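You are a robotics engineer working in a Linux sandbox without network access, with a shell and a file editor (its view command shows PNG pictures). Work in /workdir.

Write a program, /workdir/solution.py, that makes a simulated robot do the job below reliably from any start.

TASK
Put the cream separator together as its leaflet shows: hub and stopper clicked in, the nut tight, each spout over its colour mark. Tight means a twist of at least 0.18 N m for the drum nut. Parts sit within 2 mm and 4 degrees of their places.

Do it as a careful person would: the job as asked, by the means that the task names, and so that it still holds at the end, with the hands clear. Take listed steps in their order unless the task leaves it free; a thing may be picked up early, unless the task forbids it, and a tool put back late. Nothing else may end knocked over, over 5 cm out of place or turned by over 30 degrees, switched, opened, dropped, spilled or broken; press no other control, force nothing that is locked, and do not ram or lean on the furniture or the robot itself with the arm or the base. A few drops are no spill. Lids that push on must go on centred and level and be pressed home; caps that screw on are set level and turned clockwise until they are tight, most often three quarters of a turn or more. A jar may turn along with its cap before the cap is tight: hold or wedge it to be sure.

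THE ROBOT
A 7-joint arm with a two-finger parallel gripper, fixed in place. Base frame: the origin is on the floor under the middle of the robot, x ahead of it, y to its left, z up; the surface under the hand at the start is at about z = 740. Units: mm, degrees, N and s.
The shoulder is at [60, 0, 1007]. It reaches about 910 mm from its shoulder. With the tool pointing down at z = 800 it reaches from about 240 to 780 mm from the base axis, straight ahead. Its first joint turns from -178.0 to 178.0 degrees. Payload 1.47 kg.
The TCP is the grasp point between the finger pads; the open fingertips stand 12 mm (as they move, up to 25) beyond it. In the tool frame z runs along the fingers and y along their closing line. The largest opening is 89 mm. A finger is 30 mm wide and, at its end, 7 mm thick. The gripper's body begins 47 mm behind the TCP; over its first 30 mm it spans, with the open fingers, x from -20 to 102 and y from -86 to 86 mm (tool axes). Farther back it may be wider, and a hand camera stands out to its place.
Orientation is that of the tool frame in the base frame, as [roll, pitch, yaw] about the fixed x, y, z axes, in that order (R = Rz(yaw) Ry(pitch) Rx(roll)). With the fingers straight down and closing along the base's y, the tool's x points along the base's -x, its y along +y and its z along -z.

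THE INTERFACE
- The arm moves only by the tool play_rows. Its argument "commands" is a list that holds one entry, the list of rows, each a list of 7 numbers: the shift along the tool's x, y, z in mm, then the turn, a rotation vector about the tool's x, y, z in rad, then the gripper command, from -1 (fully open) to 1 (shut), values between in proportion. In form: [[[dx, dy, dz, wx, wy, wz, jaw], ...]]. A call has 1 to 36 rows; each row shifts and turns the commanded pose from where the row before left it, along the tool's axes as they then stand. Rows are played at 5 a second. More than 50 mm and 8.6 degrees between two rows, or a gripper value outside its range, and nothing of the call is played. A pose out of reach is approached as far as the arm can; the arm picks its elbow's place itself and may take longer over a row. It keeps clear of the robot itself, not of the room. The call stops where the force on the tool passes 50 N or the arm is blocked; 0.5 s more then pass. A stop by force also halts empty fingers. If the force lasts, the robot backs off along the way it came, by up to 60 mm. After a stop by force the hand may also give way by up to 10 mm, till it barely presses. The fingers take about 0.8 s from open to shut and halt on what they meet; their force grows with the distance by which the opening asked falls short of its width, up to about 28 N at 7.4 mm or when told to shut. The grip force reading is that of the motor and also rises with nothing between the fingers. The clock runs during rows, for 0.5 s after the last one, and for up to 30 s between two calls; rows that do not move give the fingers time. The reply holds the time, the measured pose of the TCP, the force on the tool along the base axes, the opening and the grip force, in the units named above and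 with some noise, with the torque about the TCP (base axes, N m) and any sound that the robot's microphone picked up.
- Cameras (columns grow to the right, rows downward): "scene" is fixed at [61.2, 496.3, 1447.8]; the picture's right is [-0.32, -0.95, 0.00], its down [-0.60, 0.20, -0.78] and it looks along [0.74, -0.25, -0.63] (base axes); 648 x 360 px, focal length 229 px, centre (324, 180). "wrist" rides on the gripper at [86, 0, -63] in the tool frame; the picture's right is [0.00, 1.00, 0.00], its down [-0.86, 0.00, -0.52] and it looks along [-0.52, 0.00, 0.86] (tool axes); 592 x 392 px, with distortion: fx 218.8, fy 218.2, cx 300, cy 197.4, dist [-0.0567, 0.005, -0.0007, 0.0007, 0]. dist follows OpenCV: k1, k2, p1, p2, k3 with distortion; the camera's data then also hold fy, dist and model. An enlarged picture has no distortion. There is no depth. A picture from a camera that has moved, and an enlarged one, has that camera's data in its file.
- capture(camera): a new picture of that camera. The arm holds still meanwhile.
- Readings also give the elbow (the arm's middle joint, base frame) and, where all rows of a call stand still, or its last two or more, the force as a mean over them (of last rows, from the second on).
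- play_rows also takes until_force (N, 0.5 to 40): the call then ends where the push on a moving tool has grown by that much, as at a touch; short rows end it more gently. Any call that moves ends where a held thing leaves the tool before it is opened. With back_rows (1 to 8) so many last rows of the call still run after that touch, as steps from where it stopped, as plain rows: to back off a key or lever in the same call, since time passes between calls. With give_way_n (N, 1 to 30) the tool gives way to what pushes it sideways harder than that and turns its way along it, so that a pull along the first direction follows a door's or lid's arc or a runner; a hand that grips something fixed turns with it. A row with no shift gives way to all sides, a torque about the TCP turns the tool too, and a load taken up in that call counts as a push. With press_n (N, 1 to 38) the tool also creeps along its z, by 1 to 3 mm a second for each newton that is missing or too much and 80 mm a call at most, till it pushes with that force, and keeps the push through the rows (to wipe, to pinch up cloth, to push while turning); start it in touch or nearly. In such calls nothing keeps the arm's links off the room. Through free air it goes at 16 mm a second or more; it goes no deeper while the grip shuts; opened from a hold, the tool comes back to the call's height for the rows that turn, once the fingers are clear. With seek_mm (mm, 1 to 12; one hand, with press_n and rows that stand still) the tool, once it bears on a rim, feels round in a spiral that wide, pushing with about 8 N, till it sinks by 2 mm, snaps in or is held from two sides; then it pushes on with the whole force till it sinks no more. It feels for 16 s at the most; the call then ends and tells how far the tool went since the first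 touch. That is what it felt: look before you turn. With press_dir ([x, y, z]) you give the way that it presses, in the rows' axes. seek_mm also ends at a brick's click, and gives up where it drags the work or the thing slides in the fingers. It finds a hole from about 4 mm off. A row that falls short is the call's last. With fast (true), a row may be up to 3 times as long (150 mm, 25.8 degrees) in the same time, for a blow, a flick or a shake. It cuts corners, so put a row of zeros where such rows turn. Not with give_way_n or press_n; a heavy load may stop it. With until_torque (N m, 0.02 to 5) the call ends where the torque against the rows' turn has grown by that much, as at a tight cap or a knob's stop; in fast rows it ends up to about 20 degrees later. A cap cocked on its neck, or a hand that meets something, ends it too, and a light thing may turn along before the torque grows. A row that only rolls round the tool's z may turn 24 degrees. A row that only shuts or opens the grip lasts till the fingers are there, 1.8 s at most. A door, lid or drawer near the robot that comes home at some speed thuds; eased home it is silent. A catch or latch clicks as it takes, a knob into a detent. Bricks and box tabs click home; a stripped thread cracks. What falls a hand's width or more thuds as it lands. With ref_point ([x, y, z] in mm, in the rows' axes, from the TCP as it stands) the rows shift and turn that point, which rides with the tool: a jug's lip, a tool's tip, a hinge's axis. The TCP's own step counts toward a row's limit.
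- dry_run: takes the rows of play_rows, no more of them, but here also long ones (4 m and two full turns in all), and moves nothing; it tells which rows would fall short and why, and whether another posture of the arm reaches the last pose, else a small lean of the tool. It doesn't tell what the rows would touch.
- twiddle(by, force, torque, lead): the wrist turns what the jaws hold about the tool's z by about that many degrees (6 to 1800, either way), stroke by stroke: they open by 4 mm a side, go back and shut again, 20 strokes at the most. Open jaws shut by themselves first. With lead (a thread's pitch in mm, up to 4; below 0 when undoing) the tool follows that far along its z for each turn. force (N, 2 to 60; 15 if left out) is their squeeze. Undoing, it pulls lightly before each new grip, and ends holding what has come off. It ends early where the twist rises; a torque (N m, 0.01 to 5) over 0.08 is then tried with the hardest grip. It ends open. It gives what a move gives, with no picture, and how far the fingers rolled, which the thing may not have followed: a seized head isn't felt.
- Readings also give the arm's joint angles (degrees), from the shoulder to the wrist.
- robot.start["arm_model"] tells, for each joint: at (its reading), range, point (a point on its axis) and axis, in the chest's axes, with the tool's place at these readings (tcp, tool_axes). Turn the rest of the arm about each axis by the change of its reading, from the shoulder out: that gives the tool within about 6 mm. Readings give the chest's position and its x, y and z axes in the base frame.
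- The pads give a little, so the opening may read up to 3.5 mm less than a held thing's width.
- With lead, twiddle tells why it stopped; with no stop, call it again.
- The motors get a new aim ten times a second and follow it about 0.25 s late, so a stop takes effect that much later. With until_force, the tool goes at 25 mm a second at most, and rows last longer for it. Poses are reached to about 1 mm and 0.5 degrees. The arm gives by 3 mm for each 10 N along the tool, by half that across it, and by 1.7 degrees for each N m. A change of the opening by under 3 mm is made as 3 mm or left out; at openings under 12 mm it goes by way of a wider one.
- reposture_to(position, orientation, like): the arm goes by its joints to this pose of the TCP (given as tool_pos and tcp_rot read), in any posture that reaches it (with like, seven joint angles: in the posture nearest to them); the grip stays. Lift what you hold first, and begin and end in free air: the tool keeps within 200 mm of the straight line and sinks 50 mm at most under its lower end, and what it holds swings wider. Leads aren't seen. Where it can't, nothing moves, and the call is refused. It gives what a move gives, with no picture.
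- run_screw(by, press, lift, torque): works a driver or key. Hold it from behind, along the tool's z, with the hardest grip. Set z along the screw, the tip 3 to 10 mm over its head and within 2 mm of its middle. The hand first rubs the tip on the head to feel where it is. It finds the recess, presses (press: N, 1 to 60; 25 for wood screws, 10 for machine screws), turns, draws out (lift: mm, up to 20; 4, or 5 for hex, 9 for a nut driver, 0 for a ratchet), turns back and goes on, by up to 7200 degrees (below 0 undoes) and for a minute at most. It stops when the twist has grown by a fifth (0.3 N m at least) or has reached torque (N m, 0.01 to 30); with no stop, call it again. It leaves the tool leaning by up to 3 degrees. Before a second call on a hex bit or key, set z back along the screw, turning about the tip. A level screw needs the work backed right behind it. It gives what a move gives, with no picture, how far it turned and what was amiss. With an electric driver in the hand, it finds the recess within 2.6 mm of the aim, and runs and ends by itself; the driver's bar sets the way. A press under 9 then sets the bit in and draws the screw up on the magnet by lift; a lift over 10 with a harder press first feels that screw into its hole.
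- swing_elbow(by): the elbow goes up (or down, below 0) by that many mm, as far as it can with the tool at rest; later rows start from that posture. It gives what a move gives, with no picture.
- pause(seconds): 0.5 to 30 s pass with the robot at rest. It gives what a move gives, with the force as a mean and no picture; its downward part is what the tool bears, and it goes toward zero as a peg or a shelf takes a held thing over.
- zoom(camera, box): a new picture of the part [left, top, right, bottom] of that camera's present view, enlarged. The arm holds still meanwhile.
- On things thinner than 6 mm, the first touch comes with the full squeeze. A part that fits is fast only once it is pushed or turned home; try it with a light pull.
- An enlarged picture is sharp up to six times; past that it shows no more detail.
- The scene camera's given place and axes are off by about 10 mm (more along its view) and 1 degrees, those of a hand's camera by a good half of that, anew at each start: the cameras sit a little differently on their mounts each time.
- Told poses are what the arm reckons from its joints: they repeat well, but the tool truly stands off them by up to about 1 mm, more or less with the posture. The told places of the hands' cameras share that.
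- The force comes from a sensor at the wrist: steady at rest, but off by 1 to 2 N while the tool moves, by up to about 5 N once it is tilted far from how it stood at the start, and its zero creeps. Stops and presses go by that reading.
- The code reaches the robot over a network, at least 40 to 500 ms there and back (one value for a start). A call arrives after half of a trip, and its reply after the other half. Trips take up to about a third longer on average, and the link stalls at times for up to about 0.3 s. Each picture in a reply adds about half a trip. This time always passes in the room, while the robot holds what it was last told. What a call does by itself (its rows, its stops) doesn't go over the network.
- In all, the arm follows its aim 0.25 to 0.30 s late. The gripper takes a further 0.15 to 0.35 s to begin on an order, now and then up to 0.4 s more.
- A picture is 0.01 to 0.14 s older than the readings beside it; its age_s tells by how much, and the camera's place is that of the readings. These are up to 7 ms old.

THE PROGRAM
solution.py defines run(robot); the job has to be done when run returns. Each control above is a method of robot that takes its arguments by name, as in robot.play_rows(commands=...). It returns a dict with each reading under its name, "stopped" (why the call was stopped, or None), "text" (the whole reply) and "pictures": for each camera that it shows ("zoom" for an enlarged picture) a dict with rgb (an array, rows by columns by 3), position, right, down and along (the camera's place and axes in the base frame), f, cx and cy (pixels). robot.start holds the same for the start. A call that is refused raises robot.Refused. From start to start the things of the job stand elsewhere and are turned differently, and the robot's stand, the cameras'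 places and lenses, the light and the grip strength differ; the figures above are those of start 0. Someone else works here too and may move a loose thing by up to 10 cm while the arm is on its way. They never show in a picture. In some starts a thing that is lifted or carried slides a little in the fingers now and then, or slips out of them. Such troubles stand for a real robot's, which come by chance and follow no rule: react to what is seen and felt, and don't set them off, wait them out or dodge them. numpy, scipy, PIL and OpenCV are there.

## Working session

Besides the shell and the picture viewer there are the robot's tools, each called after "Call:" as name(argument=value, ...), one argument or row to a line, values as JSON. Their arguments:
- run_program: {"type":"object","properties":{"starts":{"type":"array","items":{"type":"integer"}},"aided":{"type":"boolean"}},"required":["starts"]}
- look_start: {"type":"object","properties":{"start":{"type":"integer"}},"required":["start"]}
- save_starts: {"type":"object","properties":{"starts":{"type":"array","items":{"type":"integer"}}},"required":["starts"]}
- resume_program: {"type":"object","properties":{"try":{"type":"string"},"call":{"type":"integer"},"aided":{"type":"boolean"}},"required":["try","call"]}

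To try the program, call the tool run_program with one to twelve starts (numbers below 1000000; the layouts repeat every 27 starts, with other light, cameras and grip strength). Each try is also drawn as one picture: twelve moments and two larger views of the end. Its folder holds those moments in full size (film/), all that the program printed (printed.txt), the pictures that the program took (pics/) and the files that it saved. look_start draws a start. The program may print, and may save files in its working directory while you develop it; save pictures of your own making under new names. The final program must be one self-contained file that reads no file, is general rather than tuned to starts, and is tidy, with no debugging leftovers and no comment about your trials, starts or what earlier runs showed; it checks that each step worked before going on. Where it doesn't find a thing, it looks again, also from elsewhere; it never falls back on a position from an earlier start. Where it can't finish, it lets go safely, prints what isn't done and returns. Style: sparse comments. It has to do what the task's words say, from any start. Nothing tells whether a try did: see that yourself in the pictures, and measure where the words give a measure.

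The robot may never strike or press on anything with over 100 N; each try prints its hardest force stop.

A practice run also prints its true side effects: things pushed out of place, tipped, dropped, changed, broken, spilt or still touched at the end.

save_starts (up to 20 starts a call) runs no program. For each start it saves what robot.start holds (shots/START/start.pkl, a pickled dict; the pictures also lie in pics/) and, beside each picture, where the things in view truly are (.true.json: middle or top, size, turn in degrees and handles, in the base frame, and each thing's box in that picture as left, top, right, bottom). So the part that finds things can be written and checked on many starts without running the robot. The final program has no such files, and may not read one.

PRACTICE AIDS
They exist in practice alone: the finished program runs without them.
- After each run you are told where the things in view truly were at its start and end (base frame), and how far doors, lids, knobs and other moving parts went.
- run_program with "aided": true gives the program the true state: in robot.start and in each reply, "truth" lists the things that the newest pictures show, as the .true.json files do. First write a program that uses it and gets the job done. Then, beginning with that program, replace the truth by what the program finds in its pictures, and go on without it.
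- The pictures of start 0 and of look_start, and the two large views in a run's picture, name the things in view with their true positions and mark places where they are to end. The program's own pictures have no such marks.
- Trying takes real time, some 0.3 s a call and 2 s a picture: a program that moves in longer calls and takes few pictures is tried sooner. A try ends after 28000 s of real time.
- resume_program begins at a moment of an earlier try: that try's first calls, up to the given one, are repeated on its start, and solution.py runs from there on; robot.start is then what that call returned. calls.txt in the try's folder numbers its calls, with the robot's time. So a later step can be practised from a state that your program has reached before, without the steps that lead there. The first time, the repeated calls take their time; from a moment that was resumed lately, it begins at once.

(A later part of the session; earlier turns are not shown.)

Call:
run_program(
  starts=[11,5,7,8,13,18,14,15,23,10],
  aided=true,
)

```text
start 11: the simulator could not run this start; take another

start 5: the simulator could not run this start; take another

start 7: the simulator could not run this start; take another

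start 8: the simulator could not run this start; take another

start 13: the program ran to its end; ended at 1906 s after 667 calls; force stops 0; side effects: none; picture: runs/055_start13/film.png
truly, at the start (base frame, mm): separator housing middle [422.0, 375.0, 790.0], turned -44.0 degrees; rubber gasket middle [168.0, 438.0, 760.0], turned -43.0 degrees; cone disc middle [291.0, 571.0, 759.0], turned -56.0 degrees; cone disc middle [211.0, 540.0, 759.0], turned 77.0 degrees; cone disc middle [299.0, 453.0, 767.0], turned -43.0 degrees; cone disc middle [13.0, 503.0, 757.0], turned -114.0 degrees; long necked disc middle [105.0, 497.0, 770.0], turned -43.0 degrees; drum hood middle [346.0, 655.0, 775.0], turned -9.0 degrees; skim milk spout middle [495.0, 156.0, 771.0], turned 98.0 degrees; cream spout middle [600.0, 31.0, 771.0], turned 40.0 degrees; float chamber middle [178.0, 741.0, 764.0], turned 104.0 degrees; hollow float middle [765.0, 139.0, 758.0], turned -148.0 degrees; milk bowl middle [621.0, 241.0, 783.0], turned -40.0 degrees; drum hub middle [371.0, 537.0, 790.0], turned -43.0 degrees; drum nut middle [226.0, 337.0, 756.0], turned -155.0 degrees; milk stopper middle [774.0, 227.0, 755.0], turned 9.0 degrees
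truly, at the end (base frame, mm): separator housing middle [422.0, 375.0, 790.0], turned -44.0 degrees; skim milk spout middle [394.0, 375.0, 851.0], turned -89.0 degrees; cream spout middle [422.0, 348.0, 887.0], turned 2.0 degrees; float chamber middle [421.0, 375.0, 918.0], turned 63.0 degrees; milk bowl middle [421.0, 375.0, 961.0], turned -1.0 degrees; milk stopper middle [421.0, 375.0, 973.0], turned -7.0 degrees; drum board middle [211.0, 548.0, 758.0], turned -43.0 degrees
The cream separator is put together.

start 18: the program ran to its end; ended at 1798 s after 669 calls; force stops 0; side effects: none; picture: runs/055_start18/film.png
truly, at the start (base frame, mm): separator housing middle [538.0, 76.0, 790.0], turned 85.0 degrees; rubber gasket middle [431.0, 296.0, 760.0], turned -90.0 degrees; cone disc middle [613.0, 319.0, 759.0], turned 96.0 degrees; cone disc middle [372.0, 370.0, 757.0], turned 108.0 degrees; cone disc middle [530.0, 338.0, 759.0], turned -141.0 degrees; cone disc middle [531.0, 210.0, 767.0], turned -90.0 degrees; cone disc middle [399.0, 515.0, 755.0], turned 73.0 degrees; long necked disc middle [480.0, 471.0, 762.0], turned -8.0 degrees; drum hood middle [698.0, 326.0, 777.0], turned -161.0 degrees; skim milk spout middle [469.0, -133.0, 771.0], turned 51.0 degrees; cream spout middle [449.0, -295.0, 771.0], turned -7.0 degrees; float chamber middle [669.0, 506.0, 763.0], turned -28.0 degrees; hollow float middle [708.0, -357.0, 758.0], turned -2.0 degrees; milk bowl middle [617.0, -166.0, 783.0], turned -87.0 degrees; drum hub middle [684.0, 173.0, 759.0], turned 178.0 degrees; drum nut middle [390.0, 176.0, 756.0], turned -152.0 degrees
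truly, at the end (base frame, mm): separator housing middle [538.0, 76.0, 790.0], turned 85.0 degrees; skim milk spout middle [555.0, 55.0, 851.0], turned 39.0 degrees; cream spout middle [560.0, 94.0, 887.0], turned 128.0 degrees; float chamber middle [538.0, 77.0, 918.0], turned -27.0 degrees; milk bowl middle [538.0, 76.0, 961.0], turned -74.0 degrees; milk stopper middle [538.0, 76.0, 973.0], turned 60.0 degrees; drum board middle [541.0, 339.0, 758.0], turned -90.0 degrees; separator leaflet middle [874.0, 301.0, 873.0], turned -88.0 degrees
The cream separator is put together.

start 14: the program ran to its end; ended at 1851 s after 702 calls; force stops 0; side effects: none; picture: runs/055_start14/film.png
truly, at the start (base frame, mm): separator housing middle [321.0, 353.0, 790.0], turned -38.0 degrees; rubber gasket middle [98.0, 447.0, 760.0], turned -45.0 degrees; cone disc middle [5.0, 643.0, 759.0], turned 85.0 degrees; cone disc middle [201.0, 705.0, 759.0], turned 123.0 degrees; cone disc middle [168.0, 518.0, 767.0], turned -45.0 degrees; cone disc middle [229.0, 457.0, 767.0], turned -45.0 degrees; cone disc middle [45.0, 423.0, 758.0], turned 134.0 degrees; long necked disc middle [142.0, 592.0, 762.0], turned 59.0 degrees; drum hood middle [237.0, 624.0, 777.0], turned 121.0 degrees; skim milk spout middle [427.0, 170.0, 771.0], turned 94.0 degrees; cream spout middle [522.0, 38.0, 771.0], turned 36.0 degrees; float chamber middle [85.0, 754.0, 764.0], turned 120.0 degrees; hollow float middle [730.0, 215.0, 755.0], turned 32.0 degrees; milk bowl middle [559.0, 246.0, 783.0], turned -44.0 degrees; drum hub middle [387.0, 585.0, 760.0], turned 10.0 degrees; drum nut middle [134.0, 343.0, 756.0], turned 144.0 degrees
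truly, at the end (base frame, mm): separator housing middle [321.0, 353.0, 790.0], turned -38.0 degrees; skim milk spout middle [292.0, 350.0, 851.0], turned -83.0 degrees; cream spout middle [323.0, 325.0, 887.0], turned 5.0 degrees; float chamber middle [321.0, 353.0, 918.0], turned 21.0 degrees; milk bowl middle [321.0, 353.0, 961.0], turned -25.0 degrees; milk stopper middle [321.0, 353.0, 973.0], turned 171.0 degrees; drum board middle [145.0, 556.0, 758.0], turned -45.0 degrees
The cream separator is put together.

start 15: the simulator could not run this start; take another

start 23: the program ran to its end; ended at 1807 s after 688 calls; force stops 0; side effects: none; picture: runs/055_start23/film.png
truly, at the start (base frame, mm): separator housing middle [407.0, 428.0, 790.0], turned -45.0 degrees; rubber gasket middle [166.0, 543.0, 760.0], turned -41.0 degrees; cone disc middle [43.0, 730.0, 757.0], turned -86.0 degrees; cone disc middle [229.0, 680.0, 759.0], turned -24.0 degrees; cone disc middle [-19.0, 662.0, 755.0], turned 19.0 degrees; cone disc middle [260.0, 535.0, 759.0], turned 30.0 degrees; cone disc middle [177.0, 471.0, 759.0], turned -63.0 degrees; long necked disc middle [171.0, 621.0, 762.0], turned 171.0 degrees; drum hood middle [331.0, 754.0, 777.0], turned -13.0 degrees; skim milk spout middle [477.0, 229.0, 771.0], turned 93.0 degrees; cream spout middle [571.0, 96.0, 771.0], turned 35.0 degrees; float chamber middle [205.0, 813.0, 766.0], turned 47.0 degrees; hollow float middle [761.0, 137.0, 753.0], turned -134.0 degrees; milk bowl middle [609.0, 304.0, 783.0], turned -45.0 degrees; drum hub middle [396.0, 671.0, 765.0], turned 78.0 degrees; drum nut middle [241.0, 434.0, 753.0], turned -90.0 degrees
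truly, at the end (base frame, mm): separator housing middle [407.0, 428.0, 790.0], turned -45.0 degrees; skim milk spout middle [379.0, 430.0, 851.0], turned -95.0 degrees; cream spout middle [404.0, 401.0, 887.0], turned -6.0 degrees; float chamber middle [407.0, 428.0, 918.0], turned -4.0 degrees; milk bowl middle [407.0, 428.0, 961.0], turned -25.0 degrees; milk stopper middle [407.0, 428.0, 973.0], turned -156.0 degrees
The cream separator is put together.

start 10: the program ran to its end; ended at 1342 s after 488 calls; force stops 0; side effects: sep disc is still touched; picture: runs/055_start10/film.png
truly, at the start (base frame, mm): separator housing middle [490.0, 15.0, 790.0], turned -90.0 degrees; rubber gasket middle [425.0, 274.0, 760.0], turned -96.0 degrees; cone disc middle [515.0, 483.0, 757.0], turned -14.0 degrees; cone disc middle [483.0, 264.0, 759.0], turned 27.0 degrees; cone disc middle [580.0, 252.0, 759.0], turned 170.0 degrees; cone disc middle [516.0, 178.0, 767.0], turned -96.0 degrees; cone disc middle [401.0, 478.0, 756.0], turned -75.0 degrees; long necked disc middle [434.0, 360.0, 770.0], turned -96.0 degrees; drum hood middle [669.0, 258.0, 777.0], turned 104.0 degrees; skim milk spout middle [402.0, -219.0, 771.0], turned 54.0 degrees; cream spout middle [391.0, -382.0, 771.0], turned -4.0 degrees; float chamber middle [659.0, 441.0, 766.0], turned 85.0 degrees; hollow float middle [670.0, -381.0, 754.0], turned 86.0 degrees; milk bowl middle [552.0, -245.0, 783.0], turned -84.0 degrees; drum hub middle [626.0, 171.0, 790.0], turned -96.0 degrees; drum nut middle [398.0, 161.0, 756.0], turned -117.0 degrees
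truly, at the end (base frame, mm): separator housing middle [557.0, 33.0, 790.0], turned -91.0 degrees; rubber gasket middle [558.0, 32.0, 834.0], turned -94.0 degrees; cone disc middle [558.0, 33.0, 1014.0], turned 126.0 degrees; cone disc middle [557.0, 32.0, 854.0], turned -4.0 degrees; cone disc middle [401.0, 479.0, 756.0], turned -75.0 degrees; long necked disc middle [434.0, 360.0, 770.0], turned -96.0 degrees; drum hood middle [669.0, 258.0, 777.0], turned 104.0 degrees; skim milk spout middle [402.0, -219.0, 771.0], turned 54.0 degrees; cream spout middle [391.0, -382.0, 771.0], turned -4.0 degrees; float chamber middle [659.0, 441.0, 766.0], turned 85.0 degrees; hollow float middle [670.0, -381.0, 754.0], turned 86.0 degrees; milk bowl middle [552.0, -245.0, 783.0], turned -84.0 degrees; drum hub middle [557.0, 33.0, 864.0], turned -115.0 degrees; drum nut middle [399.0, 161.0, 756.0], turned -117.0 degrees; milk stopper middle [610.0, -425.0, 760.0], turned 173.0 degrees; drum board middle [539.0, 306.0, 758.0], turned -96.0 degrees
Stopped: there is no room to lay down the cone disc. Not put on: cone disc, cone disc, lon
```

```bash
cd /workdir; ls runs | grep 055; N=30 W=170 dev/sm 055_start13 055_start18 055_start14 055_start23 055_start10; ls runs/055_start11 2>/dev/null | head
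```

```text
055_start10
055_start11
055_start13
055_start14
055_start15
055_start18
055_start23
055_start5
055_start7
055_start8
## 055_start13 mounted 16
[305] !! Trying again: the long necked disc does not sit right.
[432] tower False 0.24 [422.7,374.4,739.4] err [0.7,-0.6,-0.5] tilt 0.0/0
[560] tower False 0.10 [422.3,374.6,739.4] err [0.3,-0.4,-0.5] tilt 0.0/0
[567] tower False 0.00 [422.3,374.2,739.4] err [0.3,-0.8,-0.5] tilt 0.0/0
[584] plan stopper None
[593] plan stopper None
[598] laid [588.9,148.1,761.0]
[666] !! The cream separator is put together.
[667] end,real 3323 s
## 055_start18 mounted 16
[74] plan hub None
[92] laid [644.9,-7.5,759.8]
[103] !! Trying again: the fingers did not get round the hub.
[108] search ['hub'] [('hub',[643.4,-4.8,759.9],'0.58','err [-0.6,1.2,-0.1] tilt 108.0/108')]
[119] tower False 0.00 [537.9,77.5,739.5] err [-0.1,1.5,-0.4] tilt 0.0/0
[125] tower False 0.00 [538.2,77.5,739.5] err [0.2,1.5,-0.4] tilt 0.0/0
[545] confirm FAILED 0.23 err [-16.8,-4.2,-3.1] tilt 8.3/0
[545] !! Trying again: the milk bowl is not where it was.
[550] search ['milk bowl'] [('milk bowl',[635.8,-158.1,783.0],'0.73','err [-0.2,0.9,0.0] tilt 0.0/0')]
[569] tower False 0.00 [538.4,77.0,739.5] err [0.4,1.0,-0.4] tilt 0.0/0
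[588] plan stopper None
[603] laid [488.7,-303.7,761.0]
[668] !! The cream separator is put together.
[669] end,real 3233 s
## 055_start14 mounted 16
[86] tower False 0.00 [321.2,352.1,739.2] err [0.2,-0.9,-0.7] tilt 0.0/0
[92] tower False 0.00 [321.6,352.0,739.2] err [0.6,-1.0,-0.7] tilt 0.0/0
[94] tower False 0.00 [321.6,352.0,739.2] err [0.6,-1.0,-0.7] tilt 0.0/0
[149] pinched [0.6,-1.0,-0.0]
[295] !! Trying again: the long necked disc does not sit right.
[526] inspect False 0.71 [-0.4,-0.4,-0.0] err [0.3,-0.5,-0.8] tilt 0.0/0 yaw 0.4 views 2
[526] !! Trying again: the cream spout does not sit right.
[632] tower False 0.00 [321.5,351.9,739.2] err [0.5,-1.1,-0.7] tilt 0.0/0
[634] tower False 0.00 [321.5,351.9,739.2] err [0.5,-1.1,-0.7] tilt 0.0/0
[639] tower False 0.00 [321.5,351.9,739.2] err [0.5,-1.1,-0.7] tilt 0.0/0
[701] !! The cream separator is put together.
[702] end,real 3489 s
## 055_start23 mounted 16
[84] tower False 0.00 [405.5,427.6,740.2] err [-1.5,-0.4,0.3] tilt 0.0/0
[90] tower False 0.00 [405.5,428.4,740.2] err [-1.5,0.4,0.3] tilt 0.0/0
[162] pinched [0.2,1.5,0.0]
[595] tower False 0.00 [405.7,427.5,740.2] err [-1.3,-0.5,0.3] tilt 0.0/0
[687] !! The cream separator is put together.
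[688] end,real 3276 s
## 055_start10 mounted 5
[260] . play_rows 260 stopped in row 16: the held thing left the tool; the commanded pose is ['heard: thud'] [598.7,154.2,923.6] F [-0.2,0.3,-0.3] w 34.0
[261] !! Trying again: the cone disc slipped out of the fingers.
[266] search ['cone disc'] []
[270] search ['cone disc'] []
[334] lowered False [[0.2,0.4,48.9],[-0.1,1.0,48.8],[0.1,-0.4,48.8],[1.0,-0.0,48.7],[-0.8,0.1,28.4]] F [0.2,0.0,-0.4] w 49.5
[358] lowered False [[-0.4,0.0,27.7],[0.1,1.2,28.6],[-0.5,0.1,30.9],[0.9,-0.2,35.0],[-0.5,-0.4,34.9],[-0.7,-0.6,38.9],[0.5,-0.1,27.9]] F [0.1,0.0,-0.1] w 49.5
[384] lowered False [[-0.1,-0.3,67.4],[0.4,3.4,67.3],[0.7,-2.0,25.8],[1.0,-0.5,29.3],[-1.0,-0.6,32.6],[-1.0,-1.3,36.6],[0.6,-0.8,38.4]] F [-3.0,0.3,-1.4] w 49.5
[392] laid [607.3,168.4,759.0]
[392] !! Trying again: the cone disc did not go on.
[425] lowered False [[-0.0,0.3,47.0],[0.5,1.6,46.1],[-0.0,-1.3,48.3],[1.7,-0.4,48.1],[-0.6,0.5,39.2]] F [-0.1,-0.6,-0.5] w 48.8
[451] lowered False [[0.1,0.8,67.3],[0.1,1.3,67.4],[0.0,-2.0,46.2],[1.5,-0.2,45.8],[-0.3,-0.2,46.0],[-1.0,0.5,49.1],[0.6,-0.2,44.9]] F [-0.2,0.4,-0.3] w 48.5
[481] lowered False [[-0.5,0.0,48.1],[0.4,1.4,51.5],[-0.2,-0.8,40.3],[0.7,-0.8,43.8],[-0.6,0.0,27.2],[-0.8,-0.2,30.1],[0.4,-0.4,27.2]] F [-1.0,-0.2,-0.4] w 48.5
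[484] !! Stopped: there is no room to lay down the cone disc. Not put on: cone disc,cone disc,long necked disc,hood,nut,skim milk spout,cream spout,float chamber,float,mi
[485] !! Laying down: there is no room to lay down the cone disc.
[486] !! Laying down: there is no room to lay down the cone disc.
[487] !! Laying down: there is no room to lay down the cone disc.
[488] end,real 2495 s
log.txt
o074_tower.jpg
pics
printed.txt
solution.py
```

```bash
cd /workdir && for s in 11 5 7 8 15; do echo "## $s"; ls runs/055_start$s | head -8 | tr '\n' ' '; cat runs/055_start$s/printed.txt | tail -3; tail -4 runs/055_start$s/log.txt | cut -c1-200; done; free -m; df -h /workdir | tail -1; du -sh runs
```

```text
## 11
log.txt o074_tower.jpg pics printed.txt solution.py [  92| 36] camera [7.8, -2.1, -3.4] [-0.0, -0.1, 0.3] base [458.2, 60.5, 739.0] err [0.2, -0.5, -0.9] tilt 0.0/0
[  94| 37] register [86.1, -0.1, -63.0] [0.8, -0.6, -0.1] [ 0.05 -0.08  0.01]
[ 173| 74]   tower True 0.18 [458.2, 60.7, 739.0] err [0.2, -0.3, -0.9] tilt 0.0/0
## 5
log.txt o073_tower.jpg pics printed.txt solution.py [  88| 36] camera [2.2, -1.6, 3.3] [-0.3, -0.2, -0.1] base [295.8, 390.7, 739.4] err [0.8, -1.3, -0.5] tilt 0.0/0
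[  89| 37] register [86.2, 0.1, -63.0] [1.0, -0.2, -0.1] [-0.06 -0.02  0.01]
[ 158| 73]   tower True 0.19 [295.7, 390.7, 739.4] err [0.7, -1.3, -0.5] tilt 0.0/0
## 7
log.txt o074_tower.jpg pics printed.txt solution.py [  92| 36] camera [3.1, -3.6, -6.4] [0.0, 0.2, -0.4] base [314.1, 419.0, 739.0] err [0.1, -0.0, -0.9] tilt 0.0/0
[  93| 37] register [86.3, 0.0, -63.0] [0.9, 0.0, -0.0] [ 0.02 -0.05 -0.03]
[ 187| 74]   tower True 0.32 [313.9, 419.4, 739.0] err [-0.1, 0.4, -0.9] tilt 0.0/0
## 8
log.txt o076_tower.jpg pics printed.txt solution.py [  94| 37] camera [5.3, 3.0, -3.3] [0.6, 0.2, 0.1] base [441.9, 322.7, 739.3] err [-0.1, 0.7, -0.6] tilt 0.0/0
[  96| 38] register [86.2, -0.0, -63.0] [0.3, 0.9, -0.1] [-0.07  0.04 -0.  ]
[ 184| 76]   tower True 0.35 [442.0, 322.9, 739.3] err [-0.0, 0.9, -0.6] tilt 0.0/0
## 15
log.txt pics printed.txt solution.py [  86| 36] camera [1.9, -3.3, -2.8] [-0.3, -0.1, 0.0] base [405.4, 356.9, 739.4] err [-1.6, -0.1, -0.5] tilt 0.0/0
[  87| 37] register [86.2, -0.1, -63.0] [-0.8, -0.2, -0.1] [-0.    0.09 -0.05]
               total        used        free      shared  buff/cache   available
Mem:            3984         354        3258          13         603        3629
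Swap:              0           0           0
/dev/vda        252G  6.9G   75G   9% /
5.4G	runs
```

```bash
cd /workdir && dev/lg 055_start10 200 490 | cut -c1-220
```

```text
[201] touch 112.0 +0.0
[202] == MOUNTED cone disc 94 call 202
[202] plan cone disc cost 3.8 w 50 lean 0 tool tilt 0 [580.5,251.5,772.6]
[206] confirm cone disc moved 0.5 0.76 err [0.4,-1.0,-0.0] tilt 0.0/0
[210] gripped w 49.2 reach 2 short 0.7
[213] held 0.74 shift [-0.3,-0.1,0.4] turn 0.7 err [0.0,-1.6,0.3] tilt 0.7/0
[213] tower True 0.53 [557.6,31.0,739.8] err [0.6,-2.0,-0.1] tilt 0.0/0
[215] held 0.75 shift [0.1,0.0,-0.1] turn 0.3 err [-0.0,-1.6,0.2] tilt 0.4/0
[215] tower True 0.55 [557.6,31.0,739.8] err [0.6,-2.0,-0.1] tilt 0.0/0
[218] lowered True [[-0.6,0.6,1.6]] F [0.0,-0.5,0.6] w 49.2
[226] touch 117.0 +0.5
[227] == MOUNTED cone disc 99 call 227
[227] plan cone disc cost 4.0 w 50 lean 0 tool tilt 0 [484.1,263.3,772.6]
[231] confirm cone disc moved 0.2 0.82 err [1.2,-0.8,-0.0] tilt 0.0/0
[235] gripped w 50.0 reach 2 short 0.6
[238] held 0.74 shift [-0.3,-0.1,0.2] turn 0.5 err [0.5,-1.7,0.1] tilt 0.6/0
[238] tower True 0.58 [557.7,31.0,739.8] err [0.7,-2.0,-0.1] tilt 0.0/0
[240] held 0.79 shift [-0.0,-0.0,0.0] turn 0.1 err [1.1,-1.7,-0.2] tilt 0.4/0
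[240] tower True 0.58 [557.9,31.0,739.8] err [0.9,-2.0,-0.1] tilt 0.0/0
[242] lowered True [[0.4,0.2,25.3]] F [-0.2,-0.4,-0.4] w 50.0
[250] touch 122.0 -0.6
[251] == MOUNTED cone disc 104 call 251
[251] plan cone disc cost 4.2 w 50 lean 12 tool tilt 10 [516.3,487.1,769.2]
[254] confirm cone disc moved 1.2 0.61 err [0.7,-1.2,-0.4] tilt 20.1/19
[258] gripped w 48.5 reach 4 short 2.5
[260] . play_rows 260 stopped in row 16: the held thing left the tool; the commanded pose is ['heard: thud'] [598.7,154.2,923.6] F [-0.2,0.3
[261] !! Trying again: the cone disc slipped out of the fingers.
[266] search ['cone disc'] []
[270] search ['cone disc'] []
[306] tower True 0.18 [557.6,31.3,739.8] err [0.6,-1.7,-0.1] tilt 0.0/0
[306] survey; boards [([539.9,304.5],-95.8),([484.5,-293.6],-83.9)] screens [[-0.8,234.3],[15.1,297.3],[303.4,-25.4]]
[306] cream spout [393.0,-356.0,771.0] 0.77 err [0.1,-1.4,-0.0] tilt 0.0/0 yaw -1.0
[306] milk bowl [552.4,-246.4,783.0] 0.67 err [0.4,-1.4,0.0] tilt 0.0/0
[306] skim milk spout [380.2,-204.3,771.0] 0.73 err [0.4,-1.4,-0.0] tilt 0.0/0 yaw 1.0
[306] stopper [610.4,-426.6,760.2] 0.70 no truth
[306] float chamber [660.0,439.2,766.0] 0.57 err [1.0,-1.8,-0.0] tilt 0.0/0
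[306] float [670.6,-382.7,753.4] 0.74 err [0.6,-1.7,-0.6] tilt 14.3/17
[306] hood [669.4,257.4,777.0] 0.61 err [0.4,-0.6,-0.0] tilt 0.0/0
[306] cone disc [401.8,477.7,755.0] 0.62 err [0.8,-1.3,-1.0] tilt 17.4/16
[306] long necked disc [434.6,358.2,770.0] 0.57 err [0.6,-1.8,0.0] tilt 0.0/0
[306] nut [399.2,160.2,756.0] 0.60 err [0.2,-0.8,-0.0] tilt 0.0/0
[306] cone disc [526.8,218.0,774.8] 0.46 err [0.8,-1.0,15.8] tilt 2.3/180
[306] plan cone disc cost 1.2 w 50 lean 0 tool tilt 2 [527.2,218.0,784.3]
[309] confirm cone disc moved 1.6 0.51 err [0.6,-2.6,15.4] tilt 2.8/180
[313] gripped w 49.5 reach 6 short -2.7
[317] held 0.36 shift [0.4,0.0,1.8] turn 2.5 err [0.5,-1.4,13.9] tilt 2.4/177
[317] tower True 0.53 [557.7,30.9,739.8] err [0.7,-2.1,-0.1] tilt 0.0/0
[319] held 0.38 shift [0.5,-0.1,-0.8] turn 1.3 err [0.5,-1.3,14.6] tilt 1.4/179
[319] tower True 0.55 [557.6,31.1,739.8] err [0.6,-1.9,-0.1] tilt 0.0/0
[334] lowered False [[0.2,0.4,48.9],[-0.1,1.0,48.8],[0.1,-0.4,48.8],[1.0,-0.0,48.7],[-0.8,0.1,28.4]] F [0.2,0.0,-0.4] w 49.5
[337] held 0.44 shift [-0.1,0.0,0.6] turn 2.2 err [0.6,-1.7,14.3] tilt 2.1/179
[337] tower True 0.56 [557.6,31.0,739.8] err [0.6,-2.0,-0.1] tilt 0.0/0
[358] lowered False [[-0.4,0.0,27.7],[0.1,1.2,28.6],[-0.5,0.1,30.9],[0.9,-0.2,35.0],[-0.5,-0.4,34.9],[-0.7,-0.6,38.9],[0.5,-0.1,27.9]] F [0.
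[361] held 0.46 shift [-1.6,-0.0,1.6] turn 5.0 err [0.4,-3.5,11.9] tilt 5.3/179
[361] tower True 0.58 [557.8,30.9,739.8] err [0.8,-2.1,-0.1] tilt 0.0/0
[363] held 0.46 shift [0.2,-0.1,-0.0] turn 1.3 err [0.1,-4.5,11.2] tilt 1.1/177
[363] tower True 0.56 [557.5,30.9,739.8] err [0.5,-2.1,-0.1] tilt 0.0/0
[384] lowered False [[-0.1,-0.3,67.4],[0.4,3.4,67.3],[0.7,-2.0,25.8],[1.0,-0.5,29.3],[-1.0,-0.6,32.6],[-1.0,-1.3,36.6],[0.6,-0.8,38.4]] F [-
[387] held 0.52 shift [-0.2,0.1,-0.0] turn 5.9 err [0.8,-3.6,12.0] tilt 5.9/177
[392] laid [607.3,168.4,759.0]
[392] !! Trying again: the cone disc did not go on.
[392] plan cone disc cost 3.5 w 50 lean 0 tool tilt 0 [607.3,168.4,772.6]
[394] confirm cone disc moved 8.9 0.52 err [0.7,-8.1,8.0] tilt 0.0/180
[394] plan cone disc cost 0.3 w 50 lean 0 tool tilt 0 [608.7,164.9,776.6]
[396] confirm cone disc moved 8.7 0.62 err [1.1,-2.8,14.9] tilt 2.3/180
[396] plan cone disc cost 0.4 w 50 lean 0 tool tilt 2 [609.1,169.8,783.5]
[398] confirm cone disc moved 0.4 0.62 err [1.1,-2.7,15.3] tilt 2.5/180
[402] gripped w 49.2 reach 6 short -3.0
[406] held 0.37 shift [-2.9,0.1,2.6] turn 0.4 err [0.1,-5.0,12.8] tilt 0.4/177
[406] tower True 0.53 [557.6,31.1,739.8] err [0.6,-1.9,-0.1] tilt 0.0/0
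[408] held 0.37 shift [1.6,0.1,0.7] turn 4.2 err [0.9,-2.4,12.6] tilt 4.5/177
[408] tower True 0.56 [557.5,31.1,739.8] err [0.5,-1.9,-0.1] tilt 0.0/0
[410] held 0.40 shift [0.9,-0.2,-0.7] turn 0.2 err [0.4,-2.7,12.9] tilt 0.1/179
[410] tower True 0.58 [557.4,30.8,739.8] err [0.4,-2.2,-0.1] tilt 0.0/0
[425] lowered False [[-0.0,0.3,47.0],[0.5,1.6,46.1],[-0.0,-1.3,48.3],[1.7,-0.4,48.1],[-0.6,0.5,39.2]] F [-0.1,-0.6,-0.5] w 48.8
[428] held 0.49 shift [-0.6,0.0,1.0] turn 9.6 err [0.6,-2.8,12.0] tilt 9.6/176
[428] tower True 0.56 [557.5,31.0,739.8] err [0.5,-2.0,-0.1] tilt 0.0/0
[430] held 0.48 shift [0.5,0.0,-0.1] turn 0.6 err [0.3,-3.7,11.4] tilt 0.8/176
[430] tower True 0.60 [557.5,30.9,739.8] err [0.5,-2.1,-0.1] tilt 0.0/0
[451] lowered False [[0.1,0.8,67.3],[0.1,1.3,67.4],[0.0,-2.0,46.2],[1.5,-0.2,45.8],[-0.3,-0.2,46.0],[-1.0,0.5,49.1],[0.6,-0.2,44.9]] F [-0.2
[454] held 0.51 shift [0.1,0.2,-2.3] turn 2.3 err [0.2,-4.0,13.3] tilt 2.3/176
[454] tower True 0.54 [557.4,30.9,739.8] err [0.4,-2.1,-0.1] tilt 0.0/0
[456] held 0.48 shift [1.1,-0.1,0.7] turn 2.8 err [0.6,-2.0,13.5] tilt 2.9/178
[456] tower True 0.56 [557.6,31.0,739.8] err [0.6,-2.0,-0.1] tilt 0.0/0
[458] held 0.50 shift [-0.0,-0.4,0.0] turn 2.8 err [-0.7,-2.8,13.1] tilt 3.1/178
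[458] tower True 0.57 [557.6,31.3,739.8] err [0.6,-1.7,-0.1] tilt 0.0/0
[460] held 0.50 shift [0.1,-0.1,-0.0] turn 0.3 err [-0.7,-3.1,13.1] tilt 0.7/179
[460] tower True 0.55 [557.6,31.0,739.8] err [0.6,-2.0,-0.1] tilt 0.0/0
[481] lowered False [[-0.5,0.0,48.1],[0.4,1.4,51.5],[-0.2,-0.8,40.3],[0.7,-0.8,43.8],[-0.6,0.0,27.2],[-0.8,-0.2,30.1],[0.4,-0.4,27.2]] F [-1
[484] held 0.52 shift [2.7,0.3,6.0] turn 31.3 err [1.0,2.4,7.8] tilt 31.3/176
[484] !! Stopped: there is no room to lay down the cone disc. Not put on: cone disc,cone disc,long necked disc,hood,nut,skim milk spout,crea
[485] held 0.59 shift [1.2,0.1,2.3] turn 12.1 err [1.6,4.2,6.2] tilt 43.5/176
[485] !! Laying down: there is no room to lay down the cone disc.
[486] held 0.59 shift [0.9,-0.2,-0.5] turn 1.5 err [1.4,4.8,6.9] tilt 44.9/176
[486] !! Laying down: there is no room to lay down the cone disc.
[487] held 0.59 shift [-0.1,-0.1,0.1] turn 0.4 err [1.3,4.8,6.8] tilt 44.5/176
[487] !! Laying down: there is no room to lay down the cone disc.
[488] end,real 2495 s
```

```bash
cd /workdir && dmesg 2>/dev/null | grep -i -E "oom|killed" | tail -8; cat src/c_vision.py; cat dev/runlib.py dev/off.py
```

```text
# ---------------------------------------------------------------- pictures and edge fitting

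def finger_tip(opening):
    """How far the finger tips stand beyond the TCP."""
    return np.sqrt(55. ** 2 - (opening / 2 - 9) ** 2) - 30.04


def hand_boxes(opening):
    """The gripper in the tool frame: four boxes for the fingers' ends, then the rest."""
    y, z = opening / 2, finger_tip(opening)
    pairs = [[(-15, y, z - 39), (15, y + 7, z)], [(-8, y + 7, z - 39), (8, y + 13, z - 9)],
             [(-14, y - 1, z - 58), (14, y + 19, z - 39)], [(-7, y + 19, z - 70), (7, y + 31, z - 47)],
             [(-7, y + 31, z - 105), (7, y + 43, z - 58)], [(-14, min(y, 16), -50), (14, y + 5, z - 52)]]
    boxes = []
    for low, high in pairs:
        boxes += [[low, high], [(low[0], -high[1], low[2]), (high[0], -low[1], high[2])]]
    boxes += [[(-22, -51, -90), (22, 51, -47)], [(-32, -51, -175), (32, 51, -90)],
              [(-52, -19, -115), (-22, 19, -73)], [(72, -17, -95), (112, 17, -55)],
              [(30, -8, -125), (80, 8, -85)], [(-44, -44, -290), (44, 44, -175)]]
    return np.array(boxes, float)


def finger_ends(opening):
    """Points on the edges of the fingers, near their ends."""
    rim = [(x, 0) for x in range(-15, 16, 5)] + list(product((-15, 15), (4, 8, 13)))
    return np.array([(x, side * (opening / 2 + y), finger_tip(opening) - back)
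                     for (x, back), y, side in product(rim, (0, 7), (-1, 1))])


def ramp(x, low, high):
    return np.clip((x - low) / (high - low), 0, 1)


def sample(image, uv):
    count = np.size(uv) // 2
    flat = np.zeros((count // 256 + 1, 256, 2), np.float32)
    flat.reshape(-1, 2)[:count] = np.reshape(uv, (-1, 2))
    out = cv2.remap(image, flat, None, cv2.INTER_LINEAR, borderMode=cv2.BORDER_REPLICATE)
    return out.reshape(-1, *image.shape[2:])[:count].reshape(np.shape(uv)[:-1] + image.shape[2:])


class Camera:
    """The wrist camera's place on the tool: as told, and the correction found for it."""

    def __init__(self, start):
        self.picture = start['pictures']['wrist']
        self.told = reported_pose(start).inverse() * picture_pose(self.picture)
        self.fix = Pose()

    @property
    def mount(self):
        return self.told * self.fix

    def register(self, shots):
        """From pairs of a tool reading and a picture's pose: the told mount, and the fixed offset between the two."""
        def solve(errors):
            A = np.vstack([np.c_[tool.R, np.eye(3)] for tool, _ in shots] + [np.diag([.1] * 5 + [1.5])])
            return np.linalg.lstsq(A, np.r_[np.ravel(errors), np.zeros(6)], rcond=None)[0].reshape(2, 3)

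        own, common = solve([rotvec(eye.R @ (tool.R @ self.told.R).T) for tool, eye in shots])
        self.told.R = spin(own) @ self.told.R
        own, shift = solve([(eye * self.told.inverse()).p - tool.p for tool, eye in shots])
        self.told.p += own
        return Pose(shift, spin(common))

    def box(self, tool, points, most=6.):
        """The part of the camera's picture that holds the points."""
        pic = self.picture
        h, w = pic['rgb'].shape[:2]
        p = (tool * self.mount).local(points)
        xy = np.clip(p[:, :2] / np.maximum(p[:, 2:], 1), -1.6, 1.6)
        r = np.sum(xy ** 2, 1, keepdims=True)
        uv = xy * (1 + pic['dist'][0] * r + pic['dist'][1] * r * r) * pic['f'] + [pic['cx'], pic['cy']]
        low, high = np.clip(uv.min(0), 0, [w, h]), np.clip(uv.max(0), 0, [w, h])
        half = np.array([w, h]) / 2 * max(1 / most, np.max((high - low) / [w, h]))
        centre = np.clip((low + high) / 2, half, [w, h] - half)
        return [int(round(x)) for x in (*(centre - half), *(centre + half))]


def reported_pose(reply):
    return Pose(reply['tool_pos'], Rotation.from_euler('xyz', reply['tcp_rot'], degrees=True).as_matrix())


def picture_pose(pic):
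    axes = np.c_[pic['right'], pic['down'], pic['along']]
    return Pose(pic['position'], Rotation.from_matrix(axes).as_matrix())


class View:
    def __init__(self, pic, camera, opening):
        self.camera, self.rgb = camera, np.asarray(pic['rgb'], np.float32)
        self.told = picture_pose(pic)
        self.f, self.centre = pic['f'], np.array([pic['cx'], pic['cy']]) - .5
        self.size = np.array(self.rgb.shape[1::-1])
        self.hand = hand_boxes(opening + 3.6)[:13] + np.array([-1.2, 1.2])[:, None]
        self.smooth = cv2.GaussianBlur(self.rgb, (0, 0), .9)
        self.spread = {}
        self.grain = max(1., 2.5 * float(np.median(norm(self.smooth[:, 2:] - self.smooth[:, :-2]))) / 2)

    @property
    def pose(self):
        return self.told * self.camera.fix

    @property
    def tool(self):
        return self.told * self.camera.told.inverse()

    @cached_property
    def clear(self):
        """Where the gripper does not hide the scene."""
        mask = np.ones(self.rgb.shape[:2], np.float32)
        for box in self.tool(corners(self.hand)):
            box = box[self.pose.local(box)[:, 2] > 5]
            if len(box) > 2:
                cv2.fillConvexPoly(mask, cv2.convexHull(np.int32(self.project(box))), 0)
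        return cv2.copyMakeBorder(cv2.erode(mask, np.ones((5, 5)))[2:-2, 2:-2], 2, 2, 2, 2, cv2.BORDER_CONSTANT)

    @cached_property
    def colours(self):
        """How much each pixel is of each colour; "warm" is wood and yellow alike."""
        a, b = np.moveaxis(np.log((self.smooth[..., ::2] + 22) / (self.smooth[..., 1:2] + 22)), -1, 0)
        red, blue = ramp(a + .2 * b, .26, .4), ramp(b - a, .1, .35)
        green = ramp(-a - .1 * b, -.02, .05) * (1 - blue)
        warm = ramp(a - .25 * b, .3, .4) * (1 - red)
        grey = (1 - red) * (1 - blue) * (1 - green) * (1 - warm)
        yellow = warm * (1 - .6 * ramp(a + .2 * b, .12, .2))
        names = 'red', 'blue', 'green', 'grey', 'yellow', 'warm'
        return dict(zip(names, np.float32([red, blue, green, grey, yellow, warm]) * self.clear))

    def directions(self, blur):
        """The picture's edges as vectors of twice their angle, spread over some pixels."""
        if blur not in self.spread:
            gy, gx = np.gradient(self.smooth, axis=(0, 1))
            xx, xy, yy = (np.sum(g, -1) for g in (gx * gx, gx * gy, gy * gy))
            field = np.dstack([yy - xx, -2 * xy]) / (xx + yy + (3 * self.grain) ** 2)[..., None]
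            self.spread[blur] = np.dstack([cv2.GaussianBlur(field * self.clear[..., None], (0, 0), blur), self.clear])
        return self.spread[blur]

    def likeness(self, shape, axis, middles):
        """For many places at once: the edges and the colour that agree with the shape, and the share in view."""
        camera = self.pose
        ray = camera.p - middles
        side = unit(np.cross(axis, ray))
        frames = np.stack([np.cross(side, axis), side, np.broadcast_to(axis, side.shape)], 1) @ camera.R
        q = shape.sketch(angle(ray, axis)) @ np.float32(frames) + np.float32(camera.local(middles))[:, None]
        uv = q[..., :2] / np.maximum(q[..., 2:], 1) * np.float32(self.f) + np.float32(self.centre)
        x, y = np.moveaxis(uv[:, 44:88] - uv[:, :44], -1, 0)
        found = sample(self.directions(max(1, round(2 * np.median(self.f / norm(ray))))), uv[:, :44])
        edges = (found[..., 0] * (x * x - y * y) + found[..., 1] * 2 * x * y) / (x * x + y * y + 1e-9)
        seen = found[..., 2].mean(1)
        return np.array([edges.mean(1), sample(self.colours[shape.colour], uv[:, 88:]).mean(1), seen]) * (seen > .4)

    def tint(self, shape, pose, others=()):
        """The colour's agreement at each visible spot of the shape's surface."""
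        p = pose(shape.surface(pose.local(self.pose.p)))
        p = p[self.shows(p, others)]
        return sample(self.colours[shape.colour], self.project(p))

    def project(self, points):
        p = self.pose.local(points)
        return p[..., :2] / np.maximum(p[..., 2:], 1) * self.f + self.centre

    def ray(self, uv):
        xy = (np.asarray(uv, float) - self.centre) / self.f
        return np.concatenate([xy, np.ones_like(xy[..., :1])], -1) @ self.pose.R.T

    def on_level(self, uv, z):
        d, eye = self.ray(uv), self.pose.p
        return eye + d * ((z - eye[2]) / np.minimum(d[..., 2:], -1e-3))

    def scale(self, point):
        return self.f / max(self.pose.local(point)[2], 20)

    def shows(self, points, others=()):
        uv, eye = self.project(points), self.pose.p
        seen = np.all((uv > 3) & (uv < self.size - 4), 1) & (self.pose.local(points)[:, 2] > 10)
        seen &= ~boxes_block(self.hand, self.tool.local(points), self.tool.local(eye))
        for shape, pose in others:
            offset, rays = pose(shape.middle) - eye, unit(points - eye)
            near = seen & (offset @ offset - (rays @ offset) ** 2 < shape.extent ** 2)
            if near.any():
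                seen[near] = ~shape.blocks(pose.local(points[near]), pose.local(eye))
        return seen

    def outline(self, shape, pose, others=()):
        """The shape's visible edges: points, pixels, normals in the picture and weights."""
        p, t, w = shape.edges(pose.local(self.pose.p))
        p, t = pose(p), t @ pose.R.T
        seen = self.shows(p, others)
        p, t, w = p[seen], t[seen], w[seen]
        uv = self.project(p)
        along = self.project(p + .1 * t) - uv
        length = np.minimum(norm(along) / (.1 * self.scale(pose(shape.middle))), 1)
        return p, uv, unit(along[:, ::-1] * [1, -1]), w * length

    def nearest_edge(self, uv, normal, reach):
        """For each pixel, the offset along its normal to the likeliest edge, and its clarity."""
        steps = np.arange(-int(reach) - 3, int(reach) + 4.)
        side = normal[:, None, ::-1] * [-1.5, 1.5]
        line = uv[:, None] + normal[:, None] * steps[:, None]
        left, middle, right = (sample(self.smooth, line + k * side) for k in (-1, 0, 1))
        mean = (left + middle + right) / 3
        across = norm(mean[:, 2:] - mean[:, :-2]) / 2
        along = norm(right - left)[:, 1:-1] / 3
        before, here, after = across[:, :-2], across[:, 1:-1], across[:, 2:]
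        peak = (here >= before) & (here > after) & (here > 1.7 * along[:, 1:-1])
        offset = steps[2:-2] + .5 * (before - after) / np.minimum(before - 2 * here + after, -1e-6)
        clarity = peak * here ** 2 / (here ** 2 + (2 * self.grain) ** 2)
        merit = clarity * here ** .3 * np.exp(-np.minimum((offset / reach) ** 2, 30))
        best = np.arange(len(uv)), merit.argmax(1)
        return np.where(peak[best], offset[best], 0), clarity[best]

    def misfit(self, shape, pose, reach, others=()):
        """Edge points, the directions in which they are measured, their errors (mm) and weights."""
        p, uv, normal, w = self.outline(shape, pose, others)
        if len(p) < 3:
            return np.zeros((0, 3)), np.zeros((0, 3)), np.zeros(0), np.zeros(0), np.zeros(0)
        camera = self.pose
        offset, clarity = self.nearest_edge(uv, normal, max(reach * self.scale(pose(shape.middle)), 1.8))
        q = camera.local(p)
        direction = np.c_[normal, -np.sum(normal * q[:, :2], 1) / q[:, 2]] @ camera.R.T
        return p, direction, offset * q[:, 2] / self.f, w, clarity


class SceneView(View):
    """The fixed camera's picture at the start."""

    def __init__(self, start, camera):
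        super().__init__(start['pictures']['scene'], camera, 0)
        self.clear = np.pad(np.ones(self.size[::-1] - 4, np.float32), 2)


def robust(error, reach):
    return 1 / (1 + (error / (.5 * reach)) ** 2) ** 2


def fit(parts, pose, views, reach, slack, others=(), frame=np.eye(3)):
    """Draws a rigid group of (shape, place) onto the edges in the views; returns its pose and the share found.

    `slack` is how far it is expected to move: mm along the axes of `frame`, then degrees of tilt and of spin.
    """
    first, pivot = pose, np.mean([place(shape.middle) for shape, place in parts], 0)
    stiff, own = np.zeros((6, 6)), np.outer(pose.axis, pose.axis)
    stiff[:3, :3] = frame @ np.diag(1 / np.square(slack[:3])) @ frame.T
    stiff[3:, 3:] = (np.eye(3) - own) / np.radians(slack[3]) ** 2 + own / np.radians(slack[4]) ** 2
    for now in (reach, reach, .6 * reach, .4 * reach, max(.25 * reach, .6), .6):
        centre, placed = pose(pivot), [(shape, pose * place) for shape, place in parts]
        rows = [v.misfit(*part, now, [*others, *placed[:i], *placed[i + 1:]])
                for v in views for i, part in enumerate(placed)]
        p, d, error, w, clarity = map(np.concatenate, zip(*rows))
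        if len(p) < 12:
            return pose, 0.
        J = np.c_[d, np.cross(p - centre, d)]
        moved = np.r_[centre - first(pivot), rotvec(pose.R @ first.R.T)]
        x = np.zeros(6)
        for spread in (2, 1, .7):
            k = w * clarity * robust(error - J @ x, max(spread * now, .6)) / max(now, .8) ** 2
            x = np.linalg.solve(J.T @ (J * k[:, None]) + stiff, J.T @ (k * error) - stiff @ moved)
        pose = pose.turned(spin(x[3:]), centre).shifted(x[:3])
    near = max(.45, .7 / max(v.scale(centre) for v in views))
    return pose, float(np.sum(w * clarity * np.exp(-((error - J @ x) / near) ** 2 / 2)) / (w.sum() + 3))
import sys; sys.path.insert(0,'/workdir/dev')
from tools import *
NAMES={'separator housing':HOUSING,'rubber gasket':GASKET,'cone disc':DISC,'long necked disc':NECKED,'drum hood':HOOD,'skim milk spout':SKIM,'cream spout':CREAM,'float chamber':CHAMBER,'hollow float':FLOAT,'milk bowl':BOWL,'drum nut':NUT,'drum hub':HUB,'milk stopper':STOPPER}
class Run:
    def __init__(s,name):
        s.dir=glob.glob(f'/workdir/runs/{name}*')[0]; s.d=d=pickle.load(open(s.dir+'/pics.pkl','rb'))
        s.cam=Camera(d['start']); s.cam.fix=Pose(*d['fix']); s.cam.told=Pose(*d['told']) if 'told' in d else s.cam.told; s.pics={n:(p,w,t) for n,p,w,t in d['pics']}; s.cache={}
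    def __getitem__(s,n):
        if n not in s.cache: s.cache[n]=View(s.pics[n][0],s.cam,s.pics[n][1])
        return s.cache[n]
    def truth(s,n,shape,near=None):
        c=[t for t in s.pics[n][2] or [] if NAMES.get(t['name']) is shape]
        if not c: return None
        if near is not None: c.sort(key=lambda t:norm(np.array(t['centre'])-near))
        t=c[0]; m=np.array(t['centre'],float)-(27.5*heading(t['yaw']-90) if shape.has_chute else 0)
        R=turn(UP,t['yaw']-90); return Thing(shape,Pose(m-R@shape.middle,R),t['tilt'])
def refine(build,x0,obs,slack=(5,5,5,3,3),rounds=4,prior=.05):
    """obs: list of [view,pose,others]; build(x)->Shape"""
    x=np.array(x0,float)
    for it in range(rounds):
        sh=build(x); sc=[]
        for o in obs:
            o[1],s=fit([(sh,Pose())],o[1],[o[0]],2. if it==0 else 1.,slack,o[2] if len(o)>2 else ()); sc.append(s)
        H=np.eye(len(x))*prior; g=-prior*(x-x0)
        for o in obs:
            v,po=o[:2]; sh=build(x); p,d,e,w,c=v.misfit(sh,po,1.,o[2] if len(o)>2 else ()); k=w*c*robust(e,1.2); J=[]
            if len(p)<12: continue
            for i in range(len(x)):
                y=x.copy(); y[i]+=.02; s2=build(y); q=po(s2.edges(po.local(v.pose.p))[0]); j=np.argmin(norm(p[:,None]-q[None]),1); dd=q[j]-p
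                J.append(np.where(norm(dd)<.1,np.sum(dd*d,1)/.02,0))
            J=np.array(J).T; A=np.c_[d,np.cross(p-po.p,d)]; AA=A.T@(A*k[:,None])+np.diag(np.r_[1/np.square(slack[:3]),1/np.radians([slack[3],slack[3],slack[4]])**2])*.1
            B=J.T@(A*k[:,None]); H+=J.T@(J*k[:,None])-B@np.linalg.solve(AA,B.T); g+=J.T@(k*e)-B@np.linalg.solve(AA,A.T@(k*e))
        x=x+np.linalg.solve(H,g); print(x.round(2),'sd',(.3/np.sqrt(np.diag(H))).round(2),'score %.3f'%np.mean(sc))
    return x
def refine_all(sh,obs,slack=(3,3,1.,2,1),rounds=4):
    rs=sorted(set(sh.a[:,0])-{0}); zs=sorted(set(sh.a[:,1])-{0,sh.height}); x0=np.array(rs+zs)
    def build(x):
        R=dict(zip(rs,x[:len(rs)])); Z=dict(zip(zs,x[len(rs):]))
        return Shape(sh.name,sh.colour,[(R.get(r,r),Z.get(z,z)) for r,z in sh.a],sh.bars.tolist(),sh.bar_frame)
    import io,contextlib
    b=io.StringIO()
    with contextlib.redirect_stdout(b): x=refine(build,x0,obs,slack,rounds,prior=1.)
    L=b.getvalue().split('score '); print(sh.name,len(obs),L[1][:5],L[-1][:5],' '.join('%s%g%+.2f'%('r' if i<len(rs) else 'z',a,d) for i,(a,d) in enumerate(zip(x0,x-x0)) if abs(d)>.08))
    return build(x)
def joint(build,x0,views,reaches=(5,4,3,2,1.5,1,1),others=lambda v:[]):
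    x=np.array(x0,float)
    for reach in reaches:
        items=build(x); alts=[]
        for i in range(len(x)):
            y=x.copy(); y[i]+=.01; alts.append(build(y))
        H=np.eye(len(x))*.02; g=np.zeros(len(x))
        for v in views:
            for k,(sh,po) in enumerate(items):
                p,d,e,w,c=v.misfit(sh,po,reach,items[:k]+items[k+1:]+others(v))
                if len(p)<3: continue
                kk=w*c*robust(e,reach*1.2); J=[]
                for alt in alts:
                    s2,p2=alt[k]; q=p2(s2.edges(p2.local(v.pose.p))[0]); dd=q[np.argmin(norm(p[:,None]-q[None]),1)]-p
                    J.append(np.where(norm(dd)<.1,np.sum(dd*d,1)/.01,0))
                J=np.array(J).T; H+=J.T@(J*kk[:,None]); g+=J.T@(kk*e)
        x=x+np.linalg.solve(H,g)
    print(x.round(1).tolist(),'sd',(.5/np.sqrt(np.diag(H))).round(1).tolist()); return x
import sys; sys.path.insert(0,'/workdir/dev')
from runlib import *
SHAPES={v.name:v for v in NAMES.values()}
class Fake:
    def __init__(s,st): s.start=st
def job(run,state='state0'):
    d=pickle.load(open(glob.glob(f'/workdir/runs/{run}*')[0]+f'/{state}.pkl','rb')); j=Job(Fake(d['start']))
    if 'told' in d: j.camera.told=Pose(*d['told'])
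    s=j.scene; j.camera.fix=Pose(*d['fix']); s.boards=[Pose(*b) for b in d['boards']]; s.borders=[Pose(*b) for b in d['borders']]; s.screens=[(Pose(*a),b) for a,b in d['screens']]
    s.base=Pose(*d['base']); s.built=[(SHAPES[a],Pose(*b)) for a,b in d['built']]; s.loose=[Thing(SHAPES[a],Pose(*b),c) for a,b,c in d['loose']]; s.unknown_top=None
    j.marks={SHAPES[k]:(v[0][0],v[1]) for k,v in d['marks'].items()}; j.steps=STEPS[len(s.built)-1:]
    put(j,Pose(at_height(s.base.p,1000),tool_down(j.azimuth(s.base.p)))); return j
def put(j,pose): j.arm.pose=j.arm.aim=pose; j.arm.joints=j.kinematics.reach([pose])[0][0]
def r1(x): return np.round(x,1).tolist()
```

```bash
cd /workdir && grep -n "colours\[\|\.rgb" src/*.py dev/wrap.py dev/tools.py | cut -c1-190
```

```text
src/c_vision.py:92:        self.camera, self.rgb = camera, np.asarray(pic['rgb'], np.float32)
src/c_vision.py:95:        self.size = np.array(self.rgb.shape[1::-1])
src/c_vision.py:97:        self.smooth = cv2.GaussianBlur(self.rgb, (0, 0), .9)
src/c_vision.py:112:        mask = np.ones(self.rgb.shape[:2], np.float32)
src/c_vision.py:152:        return np.array([edges.mean(1), sample(self.colours[shape.colour], uv[:, 88:]).mean(1), seen]) * (seen > .4)
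src/c_vision.py:158:        return sample(self.colours[shape.colour], self.project(p))
src/d_detect.py:42:    shown = sum(sample(v.colours[colour], uv) for v, uv in zip(views, uvs))
src/d_detect.py:112:        tint = np.concatenate([sample(v.colours[thing.shape.colour], v.project(bed[v.shows(bed)])) for v in views])
src/d_detect.py:201:    score = sum(sample(v.colours['warm'], v.project(before)) * sample(v.colours['grey'], v.project(beyond))
src/d_detect.py:223:        red, own = (sample(view.colours[name], view.project(points)) for name in ('red', colour))
dev/wrap.py:37:    im=np.ascontiguousarray(cv2.resize(np.clip(view.rgb,0,255).astype(np.uint8)[...,::-1],None,fx=1.5,fy=1.5,interpolation=cv2.INTER_CUBIC)); items=[tuple(i) for i in items]
dev/tools.py:11:    im=cv2.resize(np.clip(view.rgb,0,255).astype(np.uint8)[...,::-1],None,fx=k,fy=k,interpolation=cv2.INTER_CUBIC)
```

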